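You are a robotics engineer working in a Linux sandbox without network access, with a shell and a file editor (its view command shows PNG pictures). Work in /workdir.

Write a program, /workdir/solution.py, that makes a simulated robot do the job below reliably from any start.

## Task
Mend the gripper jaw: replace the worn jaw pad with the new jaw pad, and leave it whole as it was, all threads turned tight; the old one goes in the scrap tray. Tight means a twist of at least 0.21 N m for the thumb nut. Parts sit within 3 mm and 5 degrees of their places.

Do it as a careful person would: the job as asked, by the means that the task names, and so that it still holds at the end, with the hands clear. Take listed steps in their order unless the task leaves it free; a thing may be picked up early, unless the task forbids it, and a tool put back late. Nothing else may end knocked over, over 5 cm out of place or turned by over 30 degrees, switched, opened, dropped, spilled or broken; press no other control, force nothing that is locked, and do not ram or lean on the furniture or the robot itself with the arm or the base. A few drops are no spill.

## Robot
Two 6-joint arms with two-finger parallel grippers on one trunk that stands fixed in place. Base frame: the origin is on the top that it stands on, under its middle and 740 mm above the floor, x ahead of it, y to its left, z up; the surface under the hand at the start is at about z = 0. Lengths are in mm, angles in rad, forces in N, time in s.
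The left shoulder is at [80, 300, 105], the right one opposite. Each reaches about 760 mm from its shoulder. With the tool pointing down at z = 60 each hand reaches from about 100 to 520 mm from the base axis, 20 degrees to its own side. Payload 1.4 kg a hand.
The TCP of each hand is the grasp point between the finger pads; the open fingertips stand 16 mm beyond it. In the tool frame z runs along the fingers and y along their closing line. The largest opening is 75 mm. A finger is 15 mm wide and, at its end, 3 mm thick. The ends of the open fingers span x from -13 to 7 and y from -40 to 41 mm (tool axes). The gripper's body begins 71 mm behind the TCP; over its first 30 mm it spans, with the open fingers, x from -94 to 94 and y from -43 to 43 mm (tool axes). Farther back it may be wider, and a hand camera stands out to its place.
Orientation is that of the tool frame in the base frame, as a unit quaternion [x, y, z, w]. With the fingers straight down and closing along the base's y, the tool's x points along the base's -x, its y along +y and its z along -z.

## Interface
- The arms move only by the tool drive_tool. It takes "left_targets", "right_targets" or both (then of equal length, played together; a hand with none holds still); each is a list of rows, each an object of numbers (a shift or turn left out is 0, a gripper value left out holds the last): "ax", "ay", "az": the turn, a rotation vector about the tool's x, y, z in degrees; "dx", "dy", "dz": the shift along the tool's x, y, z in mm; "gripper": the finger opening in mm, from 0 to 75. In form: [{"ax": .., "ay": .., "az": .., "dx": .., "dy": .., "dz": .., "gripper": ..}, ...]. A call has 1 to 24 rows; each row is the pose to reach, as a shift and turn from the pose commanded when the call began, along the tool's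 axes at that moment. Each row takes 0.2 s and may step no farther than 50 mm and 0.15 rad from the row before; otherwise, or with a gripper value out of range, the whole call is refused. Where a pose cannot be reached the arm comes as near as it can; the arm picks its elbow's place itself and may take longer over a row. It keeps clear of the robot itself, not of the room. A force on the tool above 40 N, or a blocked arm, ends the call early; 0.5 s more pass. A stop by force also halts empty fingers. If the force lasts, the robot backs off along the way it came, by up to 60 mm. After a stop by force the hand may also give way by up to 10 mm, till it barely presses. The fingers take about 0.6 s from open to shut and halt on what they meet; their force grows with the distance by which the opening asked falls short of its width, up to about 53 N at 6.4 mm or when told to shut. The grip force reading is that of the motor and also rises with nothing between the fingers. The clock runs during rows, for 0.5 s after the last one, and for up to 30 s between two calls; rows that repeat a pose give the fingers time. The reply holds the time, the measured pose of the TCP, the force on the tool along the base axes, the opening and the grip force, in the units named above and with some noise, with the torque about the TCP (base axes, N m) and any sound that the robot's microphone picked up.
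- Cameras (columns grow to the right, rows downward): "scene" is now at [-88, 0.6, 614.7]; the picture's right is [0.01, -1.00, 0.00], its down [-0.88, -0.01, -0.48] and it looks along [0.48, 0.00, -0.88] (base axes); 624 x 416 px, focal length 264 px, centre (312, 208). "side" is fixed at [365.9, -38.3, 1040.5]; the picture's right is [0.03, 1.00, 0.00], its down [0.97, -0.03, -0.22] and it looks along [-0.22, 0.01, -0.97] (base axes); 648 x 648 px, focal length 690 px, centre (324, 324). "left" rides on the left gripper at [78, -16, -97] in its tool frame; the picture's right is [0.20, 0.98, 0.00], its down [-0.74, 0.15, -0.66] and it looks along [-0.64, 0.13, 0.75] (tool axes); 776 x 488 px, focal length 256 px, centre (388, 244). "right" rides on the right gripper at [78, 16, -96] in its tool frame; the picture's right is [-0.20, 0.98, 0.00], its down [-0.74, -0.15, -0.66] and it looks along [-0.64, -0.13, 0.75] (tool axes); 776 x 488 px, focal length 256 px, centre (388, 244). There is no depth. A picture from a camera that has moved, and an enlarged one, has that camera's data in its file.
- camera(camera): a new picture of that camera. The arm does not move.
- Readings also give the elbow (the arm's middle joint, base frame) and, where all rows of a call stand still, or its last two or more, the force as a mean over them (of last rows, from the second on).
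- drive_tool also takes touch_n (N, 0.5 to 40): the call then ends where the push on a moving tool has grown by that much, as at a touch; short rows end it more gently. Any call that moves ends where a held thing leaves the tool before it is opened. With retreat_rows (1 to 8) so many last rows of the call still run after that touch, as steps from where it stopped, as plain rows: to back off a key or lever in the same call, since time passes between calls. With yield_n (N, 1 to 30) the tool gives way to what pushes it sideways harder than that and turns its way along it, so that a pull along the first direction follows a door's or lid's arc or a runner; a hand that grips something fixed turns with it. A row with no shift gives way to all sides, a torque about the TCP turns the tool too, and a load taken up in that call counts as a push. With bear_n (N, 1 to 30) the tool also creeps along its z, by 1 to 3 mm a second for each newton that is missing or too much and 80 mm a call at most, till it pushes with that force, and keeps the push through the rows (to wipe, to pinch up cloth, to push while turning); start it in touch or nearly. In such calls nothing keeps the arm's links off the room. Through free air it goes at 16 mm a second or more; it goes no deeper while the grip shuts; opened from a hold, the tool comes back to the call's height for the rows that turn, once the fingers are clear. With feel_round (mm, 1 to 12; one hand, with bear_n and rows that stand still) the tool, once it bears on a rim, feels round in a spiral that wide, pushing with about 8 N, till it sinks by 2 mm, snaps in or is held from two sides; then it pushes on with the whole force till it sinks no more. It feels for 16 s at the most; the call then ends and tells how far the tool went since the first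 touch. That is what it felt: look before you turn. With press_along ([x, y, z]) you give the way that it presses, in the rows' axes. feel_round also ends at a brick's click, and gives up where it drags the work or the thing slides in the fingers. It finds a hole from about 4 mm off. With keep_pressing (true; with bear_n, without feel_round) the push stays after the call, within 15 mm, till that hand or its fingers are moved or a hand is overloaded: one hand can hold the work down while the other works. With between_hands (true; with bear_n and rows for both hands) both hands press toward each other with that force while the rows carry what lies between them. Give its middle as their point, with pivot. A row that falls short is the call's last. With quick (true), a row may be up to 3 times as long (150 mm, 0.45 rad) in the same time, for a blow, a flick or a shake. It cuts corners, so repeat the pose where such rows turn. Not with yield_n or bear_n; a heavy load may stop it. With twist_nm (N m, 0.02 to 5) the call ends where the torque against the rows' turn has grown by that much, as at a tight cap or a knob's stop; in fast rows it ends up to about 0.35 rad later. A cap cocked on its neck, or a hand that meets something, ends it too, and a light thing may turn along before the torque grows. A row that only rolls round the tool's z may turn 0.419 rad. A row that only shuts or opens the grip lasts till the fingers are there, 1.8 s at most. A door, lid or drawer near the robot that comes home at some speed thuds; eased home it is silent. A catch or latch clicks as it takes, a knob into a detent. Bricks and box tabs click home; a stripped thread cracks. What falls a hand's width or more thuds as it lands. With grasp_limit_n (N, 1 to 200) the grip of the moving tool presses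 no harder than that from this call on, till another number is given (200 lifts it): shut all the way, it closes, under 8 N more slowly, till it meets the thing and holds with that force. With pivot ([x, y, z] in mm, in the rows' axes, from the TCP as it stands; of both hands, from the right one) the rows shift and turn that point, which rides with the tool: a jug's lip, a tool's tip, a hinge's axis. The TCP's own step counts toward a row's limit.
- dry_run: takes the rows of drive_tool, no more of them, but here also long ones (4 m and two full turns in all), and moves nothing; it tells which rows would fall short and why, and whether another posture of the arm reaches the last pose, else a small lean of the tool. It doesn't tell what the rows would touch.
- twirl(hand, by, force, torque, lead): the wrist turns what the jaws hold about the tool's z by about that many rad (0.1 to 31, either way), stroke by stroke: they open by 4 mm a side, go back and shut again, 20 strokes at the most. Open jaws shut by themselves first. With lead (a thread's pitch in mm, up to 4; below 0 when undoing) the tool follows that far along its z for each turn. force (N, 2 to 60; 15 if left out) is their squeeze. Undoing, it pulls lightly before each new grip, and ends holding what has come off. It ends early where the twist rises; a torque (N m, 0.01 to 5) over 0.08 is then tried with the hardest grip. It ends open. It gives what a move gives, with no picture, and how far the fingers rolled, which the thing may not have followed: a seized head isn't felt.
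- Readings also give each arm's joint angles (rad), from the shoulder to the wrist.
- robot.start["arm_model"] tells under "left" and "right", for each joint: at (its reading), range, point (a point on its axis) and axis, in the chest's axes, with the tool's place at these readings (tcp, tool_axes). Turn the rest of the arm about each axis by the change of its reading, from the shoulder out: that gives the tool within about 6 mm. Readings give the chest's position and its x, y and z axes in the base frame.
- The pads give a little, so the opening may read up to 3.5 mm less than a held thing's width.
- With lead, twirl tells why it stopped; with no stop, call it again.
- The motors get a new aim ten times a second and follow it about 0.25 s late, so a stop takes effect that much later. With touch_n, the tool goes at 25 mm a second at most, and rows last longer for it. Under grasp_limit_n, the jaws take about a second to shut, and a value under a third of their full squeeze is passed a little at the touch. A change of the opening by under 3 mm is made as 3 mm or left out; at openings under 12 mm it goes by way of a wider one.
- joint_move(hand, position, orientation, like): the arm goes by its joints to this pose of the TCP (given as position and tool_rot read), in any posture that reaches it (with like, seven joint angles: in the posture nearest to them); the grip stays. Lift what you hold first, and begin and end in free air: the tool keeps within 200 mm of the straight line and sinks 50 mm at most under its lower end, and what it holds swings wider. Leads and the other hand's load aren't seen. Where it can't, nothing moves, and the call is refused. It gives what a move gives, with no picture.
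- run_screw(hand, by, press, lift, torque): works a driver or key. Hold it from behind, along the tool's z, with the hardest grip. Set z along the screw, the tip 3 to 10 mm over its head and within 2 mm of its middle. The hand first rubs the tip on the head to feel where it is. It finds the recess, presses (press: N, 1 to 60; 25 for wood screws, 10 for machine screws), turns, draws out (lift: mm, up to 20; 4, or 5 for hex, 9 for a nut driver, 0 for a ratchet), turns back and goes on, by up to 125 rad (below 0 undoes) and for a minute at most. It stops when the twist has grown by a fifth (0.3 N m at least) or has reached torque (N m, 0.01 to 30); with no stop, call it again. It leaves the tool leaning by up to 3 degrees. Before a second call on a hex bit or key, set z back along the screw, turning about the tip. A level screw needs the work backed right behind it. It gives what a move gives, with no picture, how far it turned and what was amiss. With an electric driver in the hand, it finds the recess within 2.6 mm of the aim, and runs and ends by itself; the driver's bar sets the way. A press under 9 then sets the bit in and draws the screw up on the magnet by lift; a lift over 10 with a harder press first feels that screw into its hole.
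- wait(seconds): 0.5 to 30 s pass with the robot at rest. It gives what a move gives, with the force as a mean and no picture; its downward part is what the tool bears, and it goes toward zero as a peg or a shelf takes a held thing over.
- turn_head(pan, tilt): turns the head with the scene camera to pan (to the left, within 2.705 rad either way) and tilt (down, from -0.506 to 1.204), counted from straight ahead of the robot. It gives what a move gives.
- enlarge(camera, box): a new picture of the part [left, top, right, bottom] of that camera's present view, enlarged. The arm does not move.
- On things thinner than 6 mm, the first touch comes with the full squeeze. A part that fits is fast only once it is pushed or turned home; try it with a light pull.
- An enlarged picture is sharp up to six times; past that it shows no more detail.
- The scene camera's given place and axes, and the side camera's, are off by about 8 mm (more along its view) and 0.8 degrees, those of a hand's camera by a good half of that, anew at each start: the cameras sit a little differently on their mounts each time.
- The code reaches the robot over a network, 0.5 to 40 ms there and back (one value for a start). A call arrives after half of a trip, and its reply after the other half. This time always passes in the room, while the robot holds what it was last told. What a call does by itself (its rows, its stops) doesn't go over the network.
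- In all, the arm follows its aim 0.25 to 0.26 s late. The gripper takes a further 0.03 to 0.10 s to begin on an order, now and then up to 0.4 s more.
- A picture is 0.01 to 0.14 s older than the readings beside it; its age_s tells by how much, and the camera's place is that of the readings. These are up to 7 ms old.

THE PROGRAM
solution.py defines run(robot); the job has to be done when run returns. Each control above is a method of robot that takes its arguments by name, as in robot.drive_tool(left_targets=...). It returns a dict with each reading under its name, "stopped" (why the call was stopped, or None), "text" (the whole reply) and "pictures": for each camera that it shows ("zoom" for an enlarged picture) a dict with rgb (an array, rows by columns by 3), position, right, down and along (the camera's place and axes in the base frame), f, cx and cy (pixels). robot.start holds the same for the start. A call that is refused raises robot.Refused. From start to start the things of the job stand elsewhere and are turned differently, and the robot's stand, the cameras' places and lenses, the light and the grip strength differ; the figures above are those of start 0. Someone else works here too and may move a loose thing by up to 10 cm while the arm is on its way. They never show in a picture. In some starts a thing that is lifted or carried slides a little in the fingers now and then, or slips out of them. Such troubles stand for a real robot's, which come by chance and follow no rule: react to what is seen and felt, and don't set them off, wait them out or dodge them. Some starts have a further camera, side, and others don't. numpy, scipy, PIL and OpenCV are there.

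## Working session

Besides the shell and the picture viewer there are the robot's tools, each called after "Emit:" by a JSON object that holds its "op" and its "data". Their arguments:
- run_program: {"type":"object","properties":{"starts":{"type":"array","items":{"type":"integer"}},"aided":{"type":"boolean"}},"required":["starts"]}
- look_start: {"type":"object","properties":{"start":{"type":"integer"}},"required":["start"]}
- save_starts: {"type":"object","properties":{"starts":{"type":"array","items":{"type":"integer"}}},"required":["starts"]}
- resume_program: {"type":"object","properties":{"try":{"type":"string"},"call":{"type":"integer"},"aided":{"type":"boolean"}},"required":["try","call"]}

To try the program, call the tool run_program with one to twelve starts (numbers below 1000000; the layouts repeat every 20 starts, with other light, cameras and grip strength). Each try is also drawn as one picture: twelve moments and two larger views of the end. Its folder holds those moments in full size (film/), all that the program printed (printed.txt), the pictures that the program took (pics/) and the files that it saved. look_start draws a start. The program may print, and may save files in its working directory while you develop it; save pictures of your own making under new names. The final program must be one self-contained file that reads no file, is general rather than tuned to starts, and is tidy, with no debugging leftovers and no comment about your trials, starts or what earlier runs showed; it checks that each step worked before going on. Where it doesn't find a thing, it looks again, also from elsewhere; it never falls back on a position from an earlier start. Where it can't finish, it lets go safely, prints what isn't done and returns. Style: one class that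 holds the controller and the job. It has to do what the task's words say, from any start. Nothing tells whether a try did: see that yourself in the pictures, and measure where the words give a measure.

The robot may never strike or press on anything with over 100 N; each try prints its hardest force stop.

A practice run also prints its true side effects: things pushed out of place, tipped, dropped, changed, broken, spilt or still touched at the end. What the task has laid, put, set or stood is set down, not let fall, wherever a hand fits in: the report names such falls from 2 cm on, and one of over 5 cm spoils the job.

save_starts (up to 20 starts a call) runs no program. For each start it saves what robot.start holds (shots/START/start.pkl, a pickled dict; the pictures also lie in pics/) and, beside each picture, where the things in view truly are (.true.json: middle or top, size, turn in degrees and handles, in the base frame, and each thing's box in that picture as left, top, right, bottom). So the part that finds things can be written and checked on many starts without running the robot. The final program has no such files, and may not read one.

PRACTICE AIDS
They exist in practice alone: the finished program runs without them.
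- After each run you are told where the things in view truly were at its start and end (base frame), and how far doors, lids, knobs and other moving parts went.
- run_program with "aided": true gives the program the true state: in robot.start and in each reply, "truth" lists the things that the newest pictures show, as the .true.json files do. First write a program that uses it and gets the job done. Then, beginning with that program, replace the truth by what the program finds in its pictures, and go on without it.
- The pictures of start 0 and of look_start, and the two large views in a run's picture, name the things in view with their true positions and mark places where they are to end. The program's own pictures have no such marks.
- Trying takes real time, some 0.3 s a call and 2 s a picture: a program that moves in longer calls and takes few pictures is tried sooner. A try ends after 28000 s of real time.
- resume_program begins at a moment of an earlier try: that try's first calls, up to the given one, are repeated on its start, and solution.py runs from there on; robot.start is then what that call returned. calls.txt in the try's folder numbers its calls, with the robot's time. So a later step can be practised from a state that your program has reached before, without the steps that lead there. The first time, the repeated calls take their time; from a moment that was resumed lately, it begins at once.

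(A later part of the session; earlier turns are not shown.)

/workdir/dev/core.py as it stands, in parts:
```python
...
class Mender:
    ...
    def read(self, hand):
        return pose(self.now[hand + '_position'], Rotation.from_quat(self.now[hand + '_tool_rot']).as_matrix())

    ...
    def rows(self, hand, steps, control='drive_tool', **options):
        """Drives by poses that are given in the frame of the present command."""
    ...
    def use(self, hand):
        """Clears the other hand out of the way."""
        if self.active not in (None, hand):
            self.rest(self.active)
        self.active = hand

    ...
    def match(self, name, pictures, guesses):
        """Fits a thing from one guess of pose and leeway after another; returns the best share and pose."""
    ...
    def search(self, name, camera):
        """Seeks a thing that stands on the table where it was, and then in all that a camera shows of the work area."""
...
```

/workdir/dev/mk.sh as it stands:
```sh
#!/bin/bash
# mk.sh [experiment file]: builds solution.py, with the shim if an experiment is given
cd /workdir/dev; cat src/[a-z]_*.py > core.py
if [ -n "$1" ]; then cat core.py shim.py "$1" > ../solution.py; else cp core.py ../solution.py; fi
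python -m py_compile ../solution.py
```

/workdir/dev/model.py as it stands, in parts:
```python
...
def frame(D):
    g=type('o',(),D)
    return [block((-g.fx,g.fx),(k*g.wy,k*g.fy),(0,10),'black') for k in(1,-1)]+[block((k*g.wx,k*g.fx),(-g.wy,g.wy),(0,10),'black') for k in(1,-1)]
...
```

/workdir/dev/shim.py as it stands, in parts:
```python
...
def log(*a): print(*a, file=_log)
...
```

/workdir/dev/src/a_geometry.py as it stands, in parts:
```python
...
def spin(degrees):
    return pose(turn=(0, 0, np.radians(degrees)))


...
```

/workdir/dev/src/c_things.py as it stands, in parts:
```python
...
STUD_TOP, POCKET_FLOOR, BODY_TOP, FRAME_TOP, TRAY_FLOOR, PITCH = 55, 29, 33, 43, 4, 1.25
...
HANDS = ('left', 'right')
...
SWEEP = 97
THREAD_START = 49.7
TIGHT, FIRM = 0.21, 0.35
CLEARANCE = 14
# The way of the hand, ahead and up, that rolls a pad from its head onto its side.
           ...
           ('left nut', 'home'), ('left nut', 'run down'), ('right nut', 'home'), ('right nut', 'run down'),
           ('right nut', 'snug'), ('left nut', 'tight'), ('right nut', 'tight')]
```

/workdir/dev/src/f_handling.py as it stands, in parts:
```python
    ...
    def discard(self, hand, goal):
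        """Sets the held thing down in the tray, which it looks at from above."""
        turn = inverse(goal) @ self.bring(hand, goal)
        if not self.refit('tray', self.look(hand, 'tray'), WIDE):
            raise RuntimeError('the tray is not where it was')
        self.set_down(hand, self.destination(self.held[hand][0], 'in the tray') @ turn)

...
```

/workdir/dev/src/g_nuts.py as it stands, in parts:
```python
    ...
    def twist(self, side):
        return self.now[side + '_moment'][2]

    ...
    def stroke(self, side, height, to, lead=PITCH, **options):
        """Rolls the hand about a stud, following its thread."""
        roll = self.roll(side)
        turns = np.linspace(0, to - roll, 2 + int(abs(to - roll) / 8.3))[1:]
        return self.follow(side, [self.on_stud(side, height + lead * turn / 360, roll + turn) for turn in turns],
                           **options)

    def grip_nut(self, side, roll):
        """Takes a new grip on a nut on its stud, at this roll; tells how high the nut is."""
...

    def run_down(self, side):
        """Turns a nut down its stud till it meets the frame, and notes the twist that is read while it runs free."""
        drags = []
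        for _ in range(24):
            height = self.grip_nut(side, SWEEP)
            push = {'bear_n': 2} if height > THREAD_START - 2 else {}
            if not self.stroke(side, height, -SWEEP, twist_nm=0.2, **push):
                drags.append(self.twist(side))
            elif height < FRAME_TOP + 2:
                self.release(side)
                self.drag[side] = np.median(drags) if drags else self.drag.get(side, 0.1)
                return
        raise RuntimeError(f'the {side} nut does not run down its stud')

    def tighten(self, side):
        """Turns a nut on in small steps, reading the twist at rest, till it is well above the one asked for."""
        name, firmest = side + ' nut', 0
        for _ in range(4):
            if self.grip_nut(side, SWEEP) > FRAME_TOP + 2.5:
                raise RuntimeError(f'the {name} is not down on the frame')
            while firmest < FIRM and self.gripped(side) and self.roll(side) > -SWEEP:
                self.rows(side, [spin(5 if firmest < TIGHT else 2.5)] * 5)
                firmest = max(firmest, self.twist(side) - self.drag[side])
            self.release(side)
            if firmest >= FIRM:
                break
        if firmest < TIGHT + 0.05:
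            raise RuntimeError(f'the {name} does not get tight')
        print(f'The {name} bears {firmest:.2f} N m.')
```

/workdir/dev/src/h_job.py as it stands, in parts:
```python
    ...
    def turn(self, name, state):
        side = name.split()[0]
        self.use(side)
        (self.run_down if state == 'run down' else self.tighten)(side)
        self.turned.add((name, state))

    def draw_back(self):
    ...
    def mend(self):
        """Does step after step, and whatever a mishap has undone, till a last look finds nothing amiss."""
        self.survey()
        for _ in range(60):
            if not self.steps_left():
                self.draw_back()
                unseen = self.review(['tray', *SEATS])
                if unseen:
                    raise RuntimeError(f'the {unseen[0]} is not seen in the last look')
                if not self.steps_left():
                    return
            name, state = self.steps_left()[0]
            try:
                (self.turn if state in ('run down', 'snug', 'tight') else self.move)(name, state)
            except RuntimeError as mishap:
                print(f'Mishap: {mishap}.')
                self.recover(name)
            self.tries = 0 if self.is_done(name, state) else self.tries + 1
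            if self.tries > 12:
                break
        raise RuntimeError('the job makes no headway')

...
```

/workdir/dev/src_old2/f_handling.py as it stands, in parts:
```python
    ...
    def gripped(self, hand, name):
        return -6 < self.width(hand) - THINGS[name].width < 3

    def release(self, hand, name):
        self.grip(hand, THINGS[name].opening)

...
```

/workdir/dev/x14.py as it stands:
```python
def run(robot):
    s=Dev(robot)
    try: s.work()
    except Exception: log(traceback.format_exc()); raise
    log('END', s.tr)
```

```bash
cd /workdir/dev; cp -r src src_old8; python - <<'EOF'
import re
p='src/g_nuts.py'; s=open(p).read()
i=s.index('    def run_down(self, side):')
s=s[:i]+'''    def run_down(self, side):
        """Turns a nut down its stud to the frame, and notes the twist that is read while it runs free."""
        drags = []
        for _ in range(24):
            height = self.grip_nut(side, SWEEP)
            to = np.clip(SWEEP - (height - THREAD_END) * 360 / PITCH, -SWEEP, SWEEP)
            push = {'bear_n': 2} if height > THREAD_START - 2 else {}
            stopped = self.stroke(side, height, to, twist_nm=0.2, **push)
            if to > -SWEEP or stopped and height < FRAME_TOP + 2:
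                self.release(side)
                self.drag[side] = np.median(drags) if drags else self.drag.get(side, 0.1)
                return
            if not stopped:
                drags.append(self.twist(side))
        raise RuntimeError(f'the {side} nut does not run down its stud')

    def turn_on(self, side, limit):
        """Turns a nut on by an eighth at most, till the twist read at rest reaches a limit; tells the firmest."""
        name, firmest = side + ' nut', 0
        self.use(side)
        if self.grip_nut(side, SWEEP) > FRAME_TOP + 2.5:
            self.turned.discard((name, 'run down'))
            raise RuntimeError(f'the {name} is not down on the frame')
        for _ in range(11):
            self.rows(side, [spin(4)] * 5)
            if not self.gripped(side):
                raise RuntimeError(f'the fingers slid off the {name}')
            firmest = max(firmest, self.twist(side) - self.drag[side])
            if firmest >= limit:
                break
        self.release(side)
        return firmest

    def tighten(self):
        """Tightens the nuts by turns, so that the frame stays level, till each has twice borne enough twist."""
        twists, borne = [0], {}
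        for side in HANDS * 12:
            borne[side] = self.turn_on(side, min(twists[-1] + 0.15, FIRM))
            twists.append(borne[side])
            if min(twists[-4:]) > TIGHT + 0.07:
                print('The nuts bear {left:.2f} and {right:.2f} N m.'.format(**borne))
                return
        raise RuntimeError('the nuts do not get tight')
'''
open(p,'w').write(s)
p='src/c_things.py'; s=open(p).read()
s=s.replace('''THREAD_START = 49.7
TIGHT, FIRM = 0.21, 0.35
''','''# The heights at which a nut is seen as it starts on its thread and as it meets the frame.
THREAD_START, THREAD_END = 49.7, 42.1
TIGHT, FIRM = 0.21, 0.4
''')
s=s.replace('''           ('right nut', 'snug'), ('left nut', 'tight'), ('right nut', 'tight')]''','''           ('left nut', 'tight'), ('right nut', 'tight')]''')
open(p,'w').write(s)
p='src/h_job.py'; s=open(p).read()
s=s.replace('''        side = name.split()[0]
        self.use(side)
        (self.run_down if state == 'run down' else self.tighten)(side)
        self.turned.add((name, state))
''','''        if state == 'run down':
            self.use(name.split()[0])
            self.run_down(self.active)
            self.turned.add((name, state))
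        else:
            self.tighten()
            self.turned.update((side + ' nut', state) for side in HANDS)
''')
s=s.replace("('run down', 'snug', 'tight')","('run down', 'tight')")
open(p,'w').write(s)
EOF
cat src/f_handling.py; sed -n 1,40p src/a_geometry.py
```

```text
    # ---- Handling

    def comfort(self, hand, tool):
        """How easily the hand comes down to a pose; it likes its roll in the middle of the range."""
        ease = min(self.ease(hand, tool), self.ease(hand, raised(tool, 35)) + 0.05, 0.35)
        return ease + 0.01 * np.cos(np.radians(heading(tool) - self.bearing(hand, tool[:3, 3]) - 180))

    def facing(self, hand, name, at, grasp):
        """Of the poses that look alike for a thing, the one that the hand reaches most easily, and how easily.

        The frame goes back the way round that it was, if it can."""
        cap = 0.05 if name == 'frame' and self.is_home(name, at) else 1
        return max(((at @ spin(turn), min(self.comfort(hand, at @ spin(turn) @ grasp), cap if turn else 1))
                    for turn in THINGS[name].turns), key=lambda option: option[1])

    def grasps(self, name):
        """The ways to grip a thing from above as it lies, each as deep as the things around it allow:
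        their cost, the tool's pose in the thing's frame, and the width between the fingers."""
        kind, relief = THINGS[name], cv2.dilate(self.relief(name), np.ones((5, 5)))
        at = raised(self.lying[name], max(0, -self.corners(name)[:, 2].min()))
        backs = np.arange(0, kind.spare + 1, 2)
        for grip, turn, shift, lean in product(kind.grips, kind.turns, kind.shifts, kind.leans):
            grasp = grasp_of(kind, grip, turn, shift, lean)
            tool = at @ grasp
            if slant(tool) < 50:
                room = headroom(relief, carry(tool, hand_points(grip[2] + SPARE_WIDTH))
                                - backs[:, None, None] * tool[:3, 2])
                costs = backs / 150 + np.maximum(0, 2 - room) / 12
                if costs.min() < 0.8:
                    yield (costs.min() + abs(wrap(lean)) / 300 + abs(shift) / 100 + abs(tool[2, 1]),
                           grasp @ pose((0, 0, -backs[costs.argmin()])), grip[2])

    def plan(self, name, goal):
        """The best hands and grasps for a thing, first those that also reach its goal; the more has gone
        wrong, the more the choice is varied."""
        at, options, random = self.lying[name], [], np.random.default_rng(self.tries)
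        for (cost, grasp, span), hand in product(self.grasps(name), HANDS):
            ease = self.comfort(hand, at @ grasp)
            if ease > -0.2:
                onward = (0 if not is_plain(name, grasp) else 1 if goal is None
                          else max(0, self.facing(hand, name, goal, grasp)[1]))
                merit = (min(ease, onward, 0.32) + min(ease, 0.12) + ease / 100 - cost
                         - np.linalg.norm(self.base(hand) - at[:2, 3]) / 50000)
                options.append((merit + random.normal(0, 0.002 * self.tries ** 2), hand, grasp, span))
        return [option[1:] for option in sorted(options, key=lambda option: -option[0])[:60]]

    def free_spots(self, name, rest, yaws, hands):
        """The clear places within these hands' range for a thing that rests this way; first come those that are
        near its seat, but roomy and well away from the robot."""
        floor = cv2.dilate(self.bare, np.ones((9, 9))) * (self.relief(name) == 0)
        clear = cv2.distanceTransform(floor, cv2.DIST_L2, 5)
        near = carry(self.lying['fixture'], (-95, 2 * SEATS[name][1], 0))
        places = np.array(list(product(np.arange(100, 450, 10), np.arange(-440, 441, 20), [0])))
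        for base in map(self.base, hands):
            places = places[np.abs(np.linalg.norm(places[:, :2] - base, axis=1) - 310) < 170]
        away = np.min([np.linalg.norm(places[:, :2] - post, axis=1) for post in (0, *map(self.base, HANDS))], axis=0)
        remote, spots = np.linalg.norm(places - near, axis=1) + 3 * np.maximum(0, 180 - away), []
        for yaw in yaws:
            room = lookup(clear, carry(spin(yaw) @ rest, THINGS[name].wire) + places[:, None]).min(1)
            cost = remote + abs(wrap(yaw)) / 2 + 6 * np.maximum(0, 35 - room)
            spots += [(cost[i], yaw, i) for i in np.flatnonzero(room > 12)]
        return [pose(places[i]) @ spin(yaw) @ rest for _, yaw, i in sorted(spots)]

    def obstacles(self, without):
        """A map of the heights of what stands on the table, with a margin round it."""
        heights = cv2.dilate(self.relief(without), np.ones((13, 13)))
        return np.where(heights > 0, heights + 5, -np.inf)

    def is_handy(self, hand, tool, obstacles, least):
        """Whether the open hand has room at a pose, and reaches it with this ease."""
        return (headroom(obstacles, carry(tool, hand_points(self.span[hand] + SPARE_WIDTH))) > 0
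                and self.comfort(hand, tool) > least)

    def take_hold(self, hand, name):
        self.held[hand] = (name, inverse(self.tool(hand)) @ self.lying.pop(name))

    def holding(self, hand):
        return self.tool(hand) @ self.held[hand][1]

    def check_hold(self, hand, along=None):
        """Measures anew how the thing sits in the fingers: midway between them, but it may have slid."""
        name, offset = self.held[hand]
        if not self.gripped(hand):
            raise RuntimeError(f'the {name} has slipped out of the fingers')
        self.held[hand] = (name, squared(offset))
        pictures = self.look(hand, name)
        at = self.holding(hand)
        share, at = self.match_along(name, pictures, [(at, HELD), (raised(at, -5), SLID)], along)
        if share > 0.55:
            self.held[hand] = (name, inverse(self.tool(hand)) @ at)

    def approach(self, hand, name, grasp, margin):
        """Brings the open fingers round a thing, looking at it on the way."""
        seated = self.is_home(name, self.lying[name])
        if not self.cruise(hand, self.over(hand, self.lying[name] @ grasp @ pose((0, 0, -22)))):
            raise RuntimeError(f'the way to the {name} was cut short')
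        for back, sigma, least in ((22, WIDE, 0.55), (0, NEAR, 0.45), (0, NEAR, 0.45)):
            sigma, along = (SEATED, None) if seated else (sigma, WIDE)
            if not self.refit(name, self.look(hand, name), sigma, least, along):
                raise RuntimeError(f'the {name} is not where it was')
            goal = self.lying[name] @ grasp @ pose((0, 0, -back))
            if back and not seated and not self.reaches(hand, self.lying[name] @ grasp, margin / 2):
                raise RuntimeError(f'the {name} lies too near the robot for this grip')
            if not self.settle(hand, goal, 1 + back / 10, 3, touch_n=20):
                if back or np.linalg.norm(gap(self.tool(hand), goal)[:3]) > 7:
                    raise RuntimeError(f'something is in the way to the {name}')
                return self.unload(hand)

    def pick(self, name, goal):
        """Grips a lying thing; returns the hand that holds it."""
        for (margin, spare), (hand, grasp, span) in product(((10, SPARE_WIDTH), (10, 9), (5, 9), (0, 9)),
                                                            self.plan(name, goal)):
            self.use(hand)
            self.span[hand] = span
            if abs(self.width(hand) - span - spare) > 3:
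                self.grip(hand, span + spare)
            if self.reaches(hand, self.lying[name] @ grasp, margin):
                break
        else:
            raise RuntimeError(f'the {name} is out of reach')
        self.approach(hand, name, grasp, margin)
        self.grip(hand, 0, THINGS[name].squeeze)
        for back in (2, 4):
            if self.width(hand) > span and not self.gripped(hand):
                self.release(hand)
                self.settle(hand, self.lying[name] @ grasp @ pose((0, 0, -back)), 0.7)
                self.grip(hand, 0, THINGS[name].squeeze)
        if name == 'frame' and self.gripped(hand):
            self.deepen(hand)
        if not self.gripped(hand):
            raise RuntimeError(f'the fingers missed the {name}')
        self.take_hold(hand, name)
        return hand

    def deepen(self, hand):
        """Slides the fingers down the sides of a flat thing till their tips stand on what it lies on."""
        self.grip(hand, self.width(hand) + 4)
        self.line(hand, self.tool(hand) @ pose((0, 0, 7)))
        self.grip(hand, 0)

    def bring(self, hand, goal):
        """Carries the held thing over its goal; returns the goal as the hand will meet it."""
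        name, offset = self.held[hand]
        goal = self.facing(hand, name, goal, inverse(offset))[0]
        if not self.cruise(hand, self.over(hand, goal @ inverse(offset))):
            raise RuntimeError(f'the way with the {name} was cut short')
        return goal

    def hover(self, hand, goal, within, tries):
        """Brings the held thing to a pose by sight."""
        for _ in range(tries):
            self.check_hold(hand)
            miss = gap(self.holding(hand), goal)
            if np.linalg.norm(miss[:3] * [1, 1, 0.4]) < within and np.degrees(np.linalg.norm(miss[3:])) < within:
                break
            if not self.settle(hand, goal @ inverse(self.held[hand][1]), within * 0.7, touch_n=15):
                raise RuntimeError(f'the {self.held[hand][0]} was stopped on its way down')

    def let_go(self, hand):
        self.unload(hand)
        name = self.held[hand][0]
        self.lying[name] = self.holding(hand)
        del self.held[hand]
        self.release(hand)

    def set_down(self, hand, goal):
        """Lowers the held thing till the table or the tray bears it, and lets go."""
        name = self.held[hand][0]
        self.hover(hand, raised(goal, 14), 3, 3)
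        self.press(hand, 3)
        if self.holding(hand)[2, 3] > goal[2, 3] + 14 or not self.gripped(hand):
            raise RuntimeError(f'the {name} did not come down on its place')
        self.let_go(hand)

    def lay_aside(self, hand, goal):
        """Sets the held thing on the table, if possible where the best hand for its goal can take it on."""
        name, offset = self.held[hand]
        kind, obstacles, teams = THINGS[name], self.obstacles(name), [{hand: inverse(offset)}]
        if goal is not None:
            plain = grasp_of(kind, kind.grips[0])
            teams.insert(0, {max(HANDS, key=lambda other: self.facing(other, name, goal, plain)[1]): plain, **teams[0]})
        for grasps, least in product(teams, (0.3, 0.15)):
            for spot in self.free_spots(name, np.eye(4), (0,) if kind is NUT else (0, 30, -30, 60, -60, 90), grasps):
                tools = {other: self.facing(other, name, spot, grasp)[0] @ grasp for other, grasp in grasps.items()}
                if (all(self.is_handy(other, tool, obstacles, least) for other, tool in tools.items())
                        and self.reaches(hand, tools[hand], 10)):
                    return self.set_down(hand, self.bring(hand, spot))
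        raise RuntimeError(f'there is no room to lay the {name} aside')

    def turning_pose(self, hand):
        """A pose of the tool in which a thing that is held askew meets the table as nearly upright as can be.

        Where that is not far enough for a nut, the place must let the hand take it again from the other side."""
        name, offset = self.held[hand]
        kind, grasp, obstacles = THINGS[name], inverse(offset), self.obstacles(name)
        axis = grasp[:3, 1] if kind is NUT else np.array([0, 1, 0])
        angle = np.degrees(np.arctan2(np.cross((0, 0, 1), grasp[:3, 2]) @ axis, -grasp[2, 2]))
        points = hand_points(self.span[hand] + SPARE_WIDTH)
        for lean in np.sign(angle) * np.arange(min(abs(angle), 58), 0, -4):
            rest = pose(turn=axis * np.radians(angle - lean))
            rest = raised(rest, -carry(rest, kind.points)[:, 2].min())
            if carry(rest @ grasp, points[points[:, 2] < -30])[:, 2].min() < 2:
                continue
            again = pose(kind.core, axis * np.radians(2 * lean)) @ pose(-kind.core) @ grasp
            tools = [grasp, again] if kind is NUT and tilt(rest) > 20 else [grasp]
            for spot in self.free_spots(name, rest, range(-180, 180, 30), [hand]):
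                if (all(self.is_handy(hand, spot @ tool, obstacles, 0.12) for tool in tools)
                        and self.is_handy(hand, withdrawn(kind, spot @ grasp), obstacles, -1)
                        and self.reaches(hand, spot @ grasp, 10)):
                    return spot @ grasp
        raise RuntimeError(f'there is no room to turn the {name} over')

    def turn_up(self, hand):
        """Lays a thing that is held askew on the table, so that it falls on the face that is nearer its foot."""
        name, goal = self.held[hand][0], self.turning_pose(hand)
        if not (self.cruise(hand, self.over(hand, goal)) and self.settle(hand, raised(goal, 14), 2, touch_n=15)):
            raise RuntimeError(f'the way with the {name} was cut short')
        self.press(hand, 3)
        self.let_go(hand)
        self.line(hand, withdrawn(THINGS[name], self.tool(hand)), stride=8)

    def roll_over(self, hand):
        """Sets a pad that is held head down on the table, and rolls it over with a finger against its flange."""
        name, offset = self.held[hand]
        obstacles = self.obstacles(name)
        for spot in self.free_spots(name, pose((0, 0, 26), (0, np.pi, 0)), range(-180, 180, 30), [hand]):
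            tools = [spot @ pose((ahead, 0, 0)) @ inverse(offset) for ahead, _ in ROLLING]
            if all(self.is_handy(hand, tool, obstacles, 0.15) for tool in tools) and self.reaches(hand, tools[0], 10):
                break
        else:
            raise RuntimeError(f'there is no room to roll the {name} over')
        if not (self.cruise(hand, self.over(hand, tools[0])) and self.settle(hand, raised(tools[0], 8), 2, touch_n=15)):
            raise RuntimeError(f'the way with the {name} was cut short')
        self.press(hand, 3)
        self.let_go(hand)
        self.follow(hand, [pose(spot[:3, 0] * ahead + (0, 0, up)) @ self.tool(hand) for ahead, up in ROLLING],
                    touch_n=15)

    def discard(self, hand, goal):
        """Sets the held thing down in the tray, which it looks at from above."""
        turn = inverse(goal) @ self.bring(hand, goal)
        if not self.refit('tray', self.look(hand, 'tray'), WIDE):
            raise RuntimeError('the tray is not where it was')
        self.set_down(hand, self.destination(self.held[hand][0], 'in the tray') @ turn)

    def is_home(self, name, at):
        miss = carry(inverse(self.seat(name)), at[:3, 3])
        return np.abs(miss[:2]).max() < THINGS[name].play[0] and miss[2] < THINGS[name].play[1] and tilt(at) < 12

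    def insert(self, hand, goal):
        """Fits the held thing on its seat, or else lays it aside. From a rim it slides there or feels its way."""
        name = self.held[hand][0]
        goal = self.bring(hand, goal)
        above = raised(goal, THINGS[name].rim + 5)
        for _ in range(4):
            self.hover(hand, above, 1.1, 4)
            for slides, options in ((False, {}), (True, {}), (True, {}), (False, {'feel_round': 5})):
                if slides:
                    self.slide(hand, gap(self.holding(hand), goal)[:2])
                self.press(hand, 5, **options)
                self.check_hold(hand)
                if self.is_home(name, self.holding(hand)):
                    self.let_go(hand)
                    self.lying[name] = raised(goal, max(0, self.lying[name][2, 3] - goal[2, 3] - 3))
                    return
            self.unload(hand)
            if not self.rise(hand, (above @ inverse(self.held[hand][1]))[2, 3] + 3, touch_n=15):
                raise RuntimeError(f'the {name} is caught at its seat')
        self.lay_aside(hand, goal)

"""Replaces the worn pad of a gripper jaw.

Every thing is a set of convex solids whose outlines are fitted to the pictures. The fixture is the
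reference: each look at it corrects a Kalman filter of the errors in the arm's readings."""
from contextlib import suppress
from functools import lru_cache
from itertools import product
from types import SimpleNamespace

import cv2
import numpy as np
from numpy.linalg import inv as inverse
from scipy.spatial import ConvexHull
from scipy.spatial.transform import Rotation

# Rough colours of the materials, compared as brightness, red-green and yellow-blue on a log scale.
PAINTS = dict(table=(175, 150, 110), blue=(42, 70, 97), steel=(150, 140, 125), black=(53, 50, 46),
              brass=(134, 97, 26), orange=(180, 80, 28), brown=(110, 72, 47), red=(150, 25, 20),
              finger=(42, 40, 38))
PAINT = {name: i for i, name in enumerate(PAINTS)}
OPPONENT = np.array([[1 / 3, 1 / 3, 1 / 3], [1.6, -1.6, 0], [0.8, 0.8, -1.6]], np.float32)
SHADES = np.log(np.array(list(PAINTS.values())) + 12.0) @ OPPONENT.T
MAP_ORIGIN, MAP_SIZE = (100, 700), (750, 1400)


def pose(position=(0, 0, 0), turn=(0, 0, 0)):
    """A 4 x 4 pose from a position and a rotation vector or matrix."""
    out = np.eye(4)
    turn = np.asarray(turn, float)
    out[:3, :3] = turn if turn.ndim == 2 else cv2.Rodrigues(turn)[0]
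    out[:3, 3] = position
    return out


def carry(a, points):
    return np.asarray(points, float) @ a[:3, :3].T + a[:3, 3]


def rotvec(a):
    return Rotation.from_matrix(a[:3, :3]).as_rotvec()
```

```bash
cd /workdir/dev; cat > tw.py <<'EOF'
import glob,re,sys
for f in sorted(sum((glob.glob(p+'_*/log.txt') for p in sys.argv[1:]),[])):
    P=[];drag=None;h=None
    for l in open(f):
        if l.startswith('>>>> drag'): drag=eval(l[10:].replace('np.float64',''))
        m=re.search(r'fit (\w+) nut share ([\d.]+).* centre \[ *([-\d.]+) +([-\d.]+) +([-\d.]+) *\]',l)
        if m: h=float(m.group(5))
        m=re.match(r'\d+ t\d+ grip<grip_nut<turn_on (.)',l)
        if m: P.append((m.group(1),h,[]))
        elif re.match(r'\d+ t\d+ turn_on<',l):
            P[-1][2].append(float(re.search(r' M \[[^,]*, [^,]*, ([^\]]*)\]',l).group(1)))
    if P: print(f[8:20],'drag %.2f %.2f'%(drag['left'],drag['right']),' '.join('%s%d:%d'%(s,len(v),round(100*(max(v)-drag['right' if s=='r' else 'left']))) for s,h,v in P if v))
EOF
./mk.sh x14.py
```

```text
(no output)
```

Emit:
{"op": "run_program", "data": {"starts": [442,443,444,445,446,447,448,449,450,451,452,453]}}

```text
start 442: the program ran to its end; ended at 1376 s after 929 calls; force stops 0; side effects: none; picture: runs/051_start442/film.png
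truly, at the start (base frame, mm): new jaw pad middle [259.0, 240.0, 13.0], turned 96.0 degrees; clamp frame middle [250.0, -30.0, 38.0], turned -90.0 degrees; thumb nut middle [250.0, 60.0, 55.0], turned -90.0 degrees; thumb nut middle [250.0, -120.0, 55.0], turned -90.0 degrees; worn jaw pad middle [250.0, -30.0, 42.0], turned -90.0 degrees; jaw scrap top [260.0, -320.0, 4.0], turned -90.0 degrees; scrap tray middle [260.0, -320.0, 18.0], turned -90.0 degrees; leaflet middle [571.0, -144.0, 133.0], turned -84.0 degrees; marker pen middle [620.0, 440.0, 9.0], turned -75.0 degrees; folding rule middle [620.0, -510.0, 17.0], turned -97.0 degrees
truly, at the end (base frame, mm): new jaw pad middle [249.0, -31.0, 42.0], turned 90.0 degrees; clamp frame middle [250.0, -31.0, 38.0], turned -90.0 degrees; thumb nut middle [250.0, 60.0, 55.0], turned 163.0 degrees; thumb nut middle [250.0, -120.0, 55.0], turned -58.0 degrees; worn jaw pad middle [263.0, -319.0, 17.0], turned 90.0 degrees; jaw scrap top [260.0, -320.0, 4.0], turned -90.0 degrees; scrap tray middle [260.0, -320.0, 18.0], turned -90.0 degrees; folding rule middle [620.0, -510.0, 17.0], turned -97.0 degrees; marker pen middle [620.0, 440.0, 9.0], turned -75.0 degrees
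The nuts bear 0.41 and 0.43 N m.
The jaw is mended.

start 443: the program ran to its end; ended at 1502 s after 1037 calls; force stops 0; side effects: none; picture: runs/051_start443/film.png
truly, at the start (base frame, mm): new jaw pad middle [318.0, 277.0, 13.0], turned -13.0 degrees; clamp frame middle [250.0, -30.0, 38.0], turned -90.0 degrees; thumb nut middle [250.0, 60.0, 55.0], turned -90.0 degrees; thumb nut middle [250.0, -120.0, 55.0], turned -90.0 degrees; worn jaw pad middle [250.0, -30.0, 42.0], turned -90.0 degrees; jaw scrap top [260.0, -320.0, 4.0], turned -90.0 degrees; scrap tray middle [260.0, -320.0, 18.0], turned -90.0 degrees; marker pen middle [620.0, 440.0, 9.0], turned -75.0 degrees; leaflet middle [572.0, -55.0, 133.0], turned -84.0 degrees; folding rule middle [620.0, -510.0, 17.0], turned -97.0 degrees
truly, at the end (base frame, mm): new jaw pad middle [249.0, -31.0, 42.0], turned -90.0 degrees; clamp frame middle [249.0, -31.0, 38.0], turned -90.0 degrees; thumb nut middle [250.0, 60.0, 55.0], turned 166.0 degrees; thumb nut middle [250.0, -120.0, 55.0], turned -174.0 degrees; worn jaw pad middle [263.0, -319.0, 17.0], turned 90.0 degrees; jaw scrap top [260.0, -320.0, 4.0], turned -90.0 degrees; scrap tray middle [260.0, -320.0, 18.0], turned -90.0 degrees; marker pen middle [620.0, 440.0, 9.0], turned -75.0 degrees; folding rule middle [620.0, -510.0, 17.0], turned -97.0 degrees
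Mishap: the left nut is not where it was.
The nuts bear 0.42 and 0.45 N m.
The jaw is mended.

start 444: the program ran to its end; ended at 1469 s after 988 calls; force stops 0; side effects: none; picture: runs/051_start444/film.png
truly, at the start (base frame, mm): new jaw pad middle [265.0, 325.0, 13.0], turned 172.0 degrees; clamp frame middle [300.0, 20.0, 38.0], turned -90.0 degrees; thumb nut middle [300.0, 110.0, 55.0], turned -90.0 degrees; thumb nut middle [300.0, -70.0, 55.0], turned -90.0 degrees; worn jaw pad middle [300.0, 20.0, 42.0], turned -90.0 degrees; jaw scrap top [310.0, -270.0, 4.0], turned -90.0 degrees; scrap tray middle [310.0, -270.0, 18.0], turned -90.0 degrees; leaflet middle [536.0, -52.0, 133.0], turned -82.0 degrees; folding rule middle [670.0, -460.0, 17.0], turned -97.0 degrees; marker pen middle [670.0, 490.0, 9.0], turned -75.0 degrees
truly, at the end (base frame, mm): new jaw pad middle [300.0, 20.0, 42.0], turned 90.0 degrees; clamp frame middle [300.0, 20.0, 38.0], turned -90.0 degrees; thumb nut middle [300.0, 110.0, 55.0], turned -145.0 degrees; thumb nut middle [300.0, -70.0, 55.0], turned -167.0 degrees; worn jaw pad middle [307.0, -272.0, 17.0], turned -90.0 degrees; jaw scrap top [310.0, -270.0, 4.0], turned -90.0 degrees; scrap tray middle [310.0, -270.0, 18.0], turned -90.0 degrees
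The nuts bear 0.40 and 0.42 N m.
The jaw is mended.

start 445: the program ran to its end; ended at 1634 s after 1137 calls; force stops 0; side effects: none; picture: runs/051_start445/film.png
truly, at the start (base frame, mm): new jaw pad middle [72.0, 165.0, 13.0], turned -160.0 degrees; clamp frame middle [250.0, 70.0, 38.0], turned -90.0 degrees; thumb nut middle [250.0, 160.0, 55.0], turned -90.0 degrees; thumb nut middle [250.0, -20.0, 55.0], turned -90.0 degrees; worn jaw pad middle [250.0, 70.0, 42.0], turned -90.0 degrees; jaw scrap top [260.0, -220.0, 4.0], turned -90.0 degrees; scrap tray middle [260.0, -220.0, 18.0], turned -90.0 degrees; leaflet middle [468.0, 127.0, 133.0], turned -77.0 degrees; folding rule middle [620.0, -410.0, 17.0], turned -97.0 degrees; marker pen middle [620.0, 540.0, 9.0], turned -75.0 degrees
truly, at the end (base frame, mm): new jaw pad middle [251.0, 70.0, 42.0], turned -90.0 degrees; clamp frame middle [251.0, 69.0, 38.0], turned -90.0 degrees; thumb nut middle [250.0, 160.0, 55.0], turned 149.0 degrees; thumb nut middle [250.0, -20.0, 55.0], turned 154.0 degrees; worn jaw pad middle [260.0, -220.0, 17.0], turned -90.0 degrees; jaw scrap top [260.0, -220.0, 4.0], turned -90.0 degrees; scrap tray middle [260.0, -220.0, 18.0], turned -90.0 degrees; folding rule middle [620.0, -410.0, 17.0], turned -97.0 degrees; leaflet middle [468.0, 127.0, 133.0], turned -77.0 degrees; marker pen middle [620.0, 540.0, 9.0], turned -75.0 degrees
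The nuts bear 0.43 and 0.45 N m.
The jaw is mended.

start 446: the program ran to its end; ended at 1413 s after 935 calls; force stops 0; side effects: none; picture: runs/051_start446/film.png
truly, at the start (base frame, mm): new jaw pad middle [192.0, 176.0, 13.0], turned -81.0 degrees; clamp frame middle [300.0, -80.0, 38.0], turned -90.0 degrees; thumb nut middle [300.0, 10.0, 55.0], turned -90.0 degrees; thumb nut middle [300.0, -170.0, 55.0], turned -90.0 degrees; worn jaw pad middle [300.0, -80.0, 42.0], turned -90.0 degrees; jaw scrap top [310.0, -370.0, 4.0], turned -90.0 degrees; scrap tray middle [310.0, -370.0, 18.0], turned -90.0 degrees; marker pen middle [670.0, 390.0, 9.0], turned -75.0 degrees; leaflet middle [620.0, -35.0, 133.0], turned -85.0 degrees; folding rule middle [670.0, -560.0, 17.0], turned -97.0 degrees
truly, at the end (base frame, mm): new jaw pad middle [300.0, -81.0, 42.0], turned -90.0 degrees; clamp frame middle [299.0, -81.0, 38.0], turned -90.0 degrees; thumb nut middle [300.0, 10.0, 55.0], turned -74.0 degrees; thumb nut middle [300.0, -170.0, 55.0], turned 85.0 degrees; worn jaw pad middle [312.0, -367.0, 17.0], turned 90.0 degrees; jaw scrap top [312.0, -370.0, 4.0], turned -90.0 degrees; scrap tray middle [312.0, -370.0, 18.0], turned -90.0 degrees
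The nuts bear 0.50 and 0.46 N m.
The jaw is mended.

start 447: the program ran to its end; ended at 1510 s after 1021 calls; force stops 0; side effects: none; picture: runs/051_start447/film.png
truly, at the start (base frame, mm): new jaw pad middle [212.0, 393.0, 13.0], turned -170.0 degrees; clamp frame middle [200.0, 70.0, 38.0], turned -90.0 degrees; thumb nut middle [200.0, 160.0, 55.0], turned -90.0 degrees; thumb nut middle [200.0, -20.0, 55.0], turned -90.0 degrees; worn jaw pad middle [200.0, 70.0, 42.0], turned -90.0 degrees; jaw scrap top [210.0, -220.0, 4.0], turned -90.0 degrees; leaflet middle [505.0, 121.0, 133.0], turned -82.0 degrees; folding rule middle [570.0, -410.0, 17.0], turned -97.0 degrees; scrap tray middle [210.0, -220.0, 18.0], turned -90.0 degrees; marker pen middle [570.0, 540.0, 9.0], turned -75.0 degrees
truly, at the end (base frame, mm): new jaw pad middle [201.0, 71.0, 42.0], turned 90.0 degrees; clamp frame middle [201.0, 70.0, 38.0], turned -90.0 degrees; thumb nut middle [200.0, 160.0, 55.0], turned -88.0 degrees; thumb nut middle [200.0, -20.0, 55.0], turned -100.0 degrees; worn jaw pad middle [208.0, -221.0, 17.0], turned -90.0 degrees; jaw scrap top [210.0, -220.0, 4.0], turned -90.0 degrees; scrap tray middle [210.0, -220.0, 18.0], turned -90.0 degrees; marker pen middle [570.0, 540.0, 9.0], turned -75.0 degrees; folding rule middle [570.0, -410.0, 17.0], turned -97.0 degrees
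The nuts bear 0.43 and 0.48 N m.
The jaw is mended.

start 448: the program ran to its end; ended at 1579 s after 1109 calls; force stops 0; side effects: none; picture: runs/051_start448/film.png
truly, at the start (base frame, mm): new jaw pad middle [234.0, 214.0, 13.0], turned -3.0 degrees; clamp frame middle [250.0, -80.0, 38.0], turned -90.0 degrees; thumb nut middle [250.0, 10.0, 55.0], turned -90.0 degrees; thumb nut middle [250.0, -170.0, 55.0], turned -90.0 degrees; worn jaw pad middle [250.0, -80.0, 42.0], turned -90.0 degrees; jaw scrap top [260.0, -370.0, 4.0], turned -90.0 degrees; scrap tray middle [260.0, -370.0, 18.0], turned -90.0 degrees; marker pen middle [620.0, 390.0, 9.0], turned -75.0 degrees; leaflet middle [565.0, -57.0, 133.0], turned -79.0 degrees; folding rule middle [620.0, -560.0, 17.0], turned -97.0 degrees
truly, at the end (base frame, mm): new jaw pad middle [250.0, -80.0, 42.0], turned -90.0 degrees; clamp frame middle [249.0, -79.0, 38.0], turned -90.0 degrees; thumb nut middle [250.0, 10.0, 55.0], turned -104.0 degrees; thumb nut middle [250.0, -170.0, 55.0], turned -104.0 degrees; worn jaw pad middle [263.0, -371.0, 17.0], turned 90.0 degrees; jaw scrap top [260.0, -370.0, 4.0], turned -90.0 degrees; scrap tray middle [260.0, -370.0, 18.0], turned -90.0 degrees; marker pen middle [620.0, 390.0, 9.0], turned -75.0 degrees; folding rule middle [620.0, -560.0, 17.0], turned -97.0 degrees
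Mishap: the new pad is not where it was.
The nuts bear 0.44 and 0.41 N m.
The jaw is mended.

start 449: the program ran to its end; ended at 1433 s after 959 calls; force stops 0; side effects: none; picture: runs/051_start449/film.png
truly, at the start (base frame, mm): new jaw pad middle [189.0, 351.0, 13.0], turned 102.0 degrees; clamp frame middle [300.0, 120.0, 38.0], turned -90.0 degrees; thumb nut middle [300.0, 210.0, 55.0], turned -90.0 degrees; thumb nut middle [300.0, 30.0, 55.0], turned -90.0 degrees; worn jaw pad middle [300.0, 120.0, 42.0], turned -90.0 degrees; jaw scrap top [310.0, -170.0, 4.0], turned -90.0 degrees; scrap tray middle [310.0, -170.0, 18.0], turned -90.0 degrees; leaflet middle [588.0, 84.0, 133.0], turned -105.0 degrees; folding rule middle [670.0, -360.0, 17.0], turned -97.0 degrees; marker pen middle [670.0, 590.0, 9.0], turned -75.0 degrees
truly, at the end (base frame, mm): new jaw pad middle [300.0, 121.0, 42.0], turned -90.0 degrees; clamp frame middle [301.0, 121.0, 38.0], turned -90.0 degrees; thumb nut middle [300.0, 210.0, 55.0], turned -41.0 degrees; thumb nut middle [300.0, 30.0, 55.0], turned 40.0 degrees; worn jaw pad middle [309.0, -173.0, 17.0], turned -90.0 degrees; jaw scrap top [310.0, -170.0, 4.0], turned -90.0 degrees; scrap tray middle [310.0, -170.0, 18.0], turned -90.0 degrees
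Mishap: the worn pad was stopped on its way down.
The nuts bear 0.45 and 0.49 N m.
The jaw is mended.

start 450: the program ran to its end; ended at 1547 s after 1057 calls; force stops 0; side effects: none; picture: runs/051_start450/film.png
truly, at the start (base frame, mm): new jaw pad middle [270.0, 237.0, 13.0], turned 124.0 degrees; clamp frame middle [250.0, -30.0, 38.0], turned -90.0 degrees; thumb nut middle [250.0, 60.0, 55.0], turned -90.0 degrees; thumb nut middle [250.0, -120.0, 55.0], turned -90.0 degrees; worn jaw pad middle [250.0, -30.0, 42.0], turned -90.0 degrees; jaw scrap top [260.0, -320.0, 4.0], turned -90.0 degrees; scrap tray middle [260.0, -320.0, 18.0], turned -90.0 degrees; leaflet middle [504.0, 96.0, 133.0], turned -86.0 degrees; marker pen middle [620.0, 440.0, 9.0], turned -75.0 degrees; folding rule middle [620.0, -510.0, 17.0], turned -97.0 degrees
truly, at the end (base frame, mm): new jaw pad middle [249.0, -30.0, 42.0], turned 90.0 degrees; clamp frame middle [250.0, -31.0, 38.0], turned -90.0 degrees; thumb nut middle [250.0, 60.0, 55.0], turned -80.0 degrees; thumb nut middle [250.0, -120.0, 55.0], turned -172.0 degrees; worn jaw pad middle [264.0, -321.0, 17.0], turned 90.0 degrees; jaw scrap top [260.0, -320.0, 4.0], turned -90.0 degrees; scrap tray middle [260.0, -320.0, 18.0], turned -90.0 degrees; folding rule middle [620.0, -510.0, 17.0], turned -97.0 degrees; marker pen middle [620.0, 440.0, 9.0], turned -75.0 degrees
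The nuts bear 0.41 and 0.48 N m.
The jaw is mended.

start 451: the program ran to its end; ended at 1856 s after 1311 calls; force stops 0; side effects: none; picture: runs/051_start451/film.png
truly, at the start (base frame, mm): new jaw pad middle [168.0, 210.0, 13.0], turned 59.0 degrees; clamp frame middle [200.0, -80.0, 38.0], turned -90.0 degrees; thumb nut middle [200.0, 10.0, 55.0], turned -90.0 degrees; thumb nut middle [200.0, -170.0, 55.0], turned -90.0 degrees; worn jaw pad middle [200.0, -80.0, 42.0], turned -90.0 degrees; jaw scrap top [210.0, -370.0, 4.0], turned -90.0 degrees; scrap tray middle [210.0, -370.0, 18.0], turned -90.0 degrees; marker pen middle [570.0, 390.0, 9.0], turned -75.0 degrees; leaflet middle [496.0, -71.0, 133.0], turned -109.0 degrees; folding rule middle [570.0, -560.0, 17.0], turned -97.0 degrees
truly, at the end (base frame, mm): new jaw pad middle [200.0, -80.0, 42.0], turned 90.0 degrees; clamp frame middle [199.0, -80.0, 38.0], turned -90.0 degrees; thumb nut middle [200.0, 10.0, 55.0], turned -5.0 degrees; thumb nut middle [200.0, -170.0, 55.0], turned -127.0 degrees; worn jaw pad middle [210.0, -371.0, 17.0], turned 90.0 degrees; jaw scrap top [210.0, -370.0, 4.0], turned -90.0 degrees; scrap tray middle [210.0, -370.0, 18.0], turned -90.0 degrees; marker pen middle [570.0, 390.0, 9.0], turned -75.0 degrees; folding rule middle [570.0, -560.0, 17.0], turned -97.0 degrees
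The nuts bear 0.41 and 0.43 N m.
The jaw is mended.

start 452: the program ran to its end; ended at 1407 s after 1005 calls; force stops 0; side effects: none; picture: runs/051_start452/film.png
truly, at the start (base frame, mm): new jaw pad middle [194.0, 197.0, 13.0], turned -89.0 degrees; clamp frame middle [300.0, 20.0, 38.0], turned -90.0 degrees; thumb nut middle [300.0, 110.0, 55.0], turned -90.0 degrees; thumb nut middle [300.0, -70.0, 55.0], turned -90.0 degrees; worn jaw pad middle [300.0, 20.0, 42.0], turned -90.0 degrees; jaw scrap top [310.0, -270.0, 4.0], turned -90.0 degrees; scrap tray middle [310.0, -270.0, 18.0], turned -90.0 degrees; folding rule middle [670.0, -460.0, 17.0], turned -97.0 degrees; leaflet middle [583.0, 2.0, 133.0], turned -105.0 degrees; marker pen middle [670.0, 490.0, 9.0], turned -75.0 degrees
truly, at the end (base frame, mm): new jaw pad middle [300.0, 20.0, 42.0], turned -90.0 degrees; clamp frame middle [299.0, 20.0, 38.0], turned -90.0 degrees; thumb nut middle [300.0, 110.0, 55.0], turned -176.0 degrees; thumb nut middle [300.0, -70.0, 55.0], turned -168.0 degrees; worn jaw pad middle [314.0, -271.0, 17.0], turned -90.0 degrees; jaw scrap top [310.0, -270.0, 4.0], turned -90.0 degrees; scrap tray middle [310.0, -270.0, 18.0], turned -90.0 degrees
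The nuts bear 0.40 and 0.53 N m.
The jaw is mended.

start 453: the program ran to its end; ended at 1442 s after 977 calls; force stops 0; side effects: none; picture: runs/051_start453/film.png
truly, at the start (base frame, mm): new jaw pad middle [135.0, 64.0, 13.0], turned 10.0 degrees; clamp frame middle [300.0, -80.0, 38.0], turned -90.0 degrees; thumb nut middle [300.0, 10.0, 55.0], turned -90.0 degrees; thumb nut middle [300.0, -170.0, 55.0], turned -90.0 degrees; worn jaw pad middle [300.0, -80.0, 42.0], turned -90.0 degrees; jaw scrap top [310.0, -370.0, 4.0], turned -90.0 degrees; scrap tray middle [310.0, -370.0, 18.0], turned -90.0 degrees; leaflet middle [580.0, -153.0, 133.0], turned -97.0 degrees; marker pen middle [670.0, 390.0, 9.0], turned -75.0 degrees; folding rule middle [670.0, -560.0, 17.0], turned -97.0 degrees
truly, at the end (base frame, mm): new jaw pad middle [300.0, -81.0, 42.0], turned 91.0 degrees; clamp frame middle [300.0, -81.0, 38.0], turned -90.0 degrees; thumb nut middle [300.0, 10.0, 55.0], turned -55.0 degrees; thumb nut middle [300.0, -170.0, 55.0], turned -86.0 degrees; worn jaw pad middle [313.0, -371.0, 17.0], turned 90.0 degrees; jaw scrap top [310.0, -370.0, 4.0], turned -90.0 degrees; scrap tray middle [310.0, -370.0, 18.0], turned -90.0 degrees
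The nuts bear 0.43 and 0.41 N m.
The jaw is mended.
```

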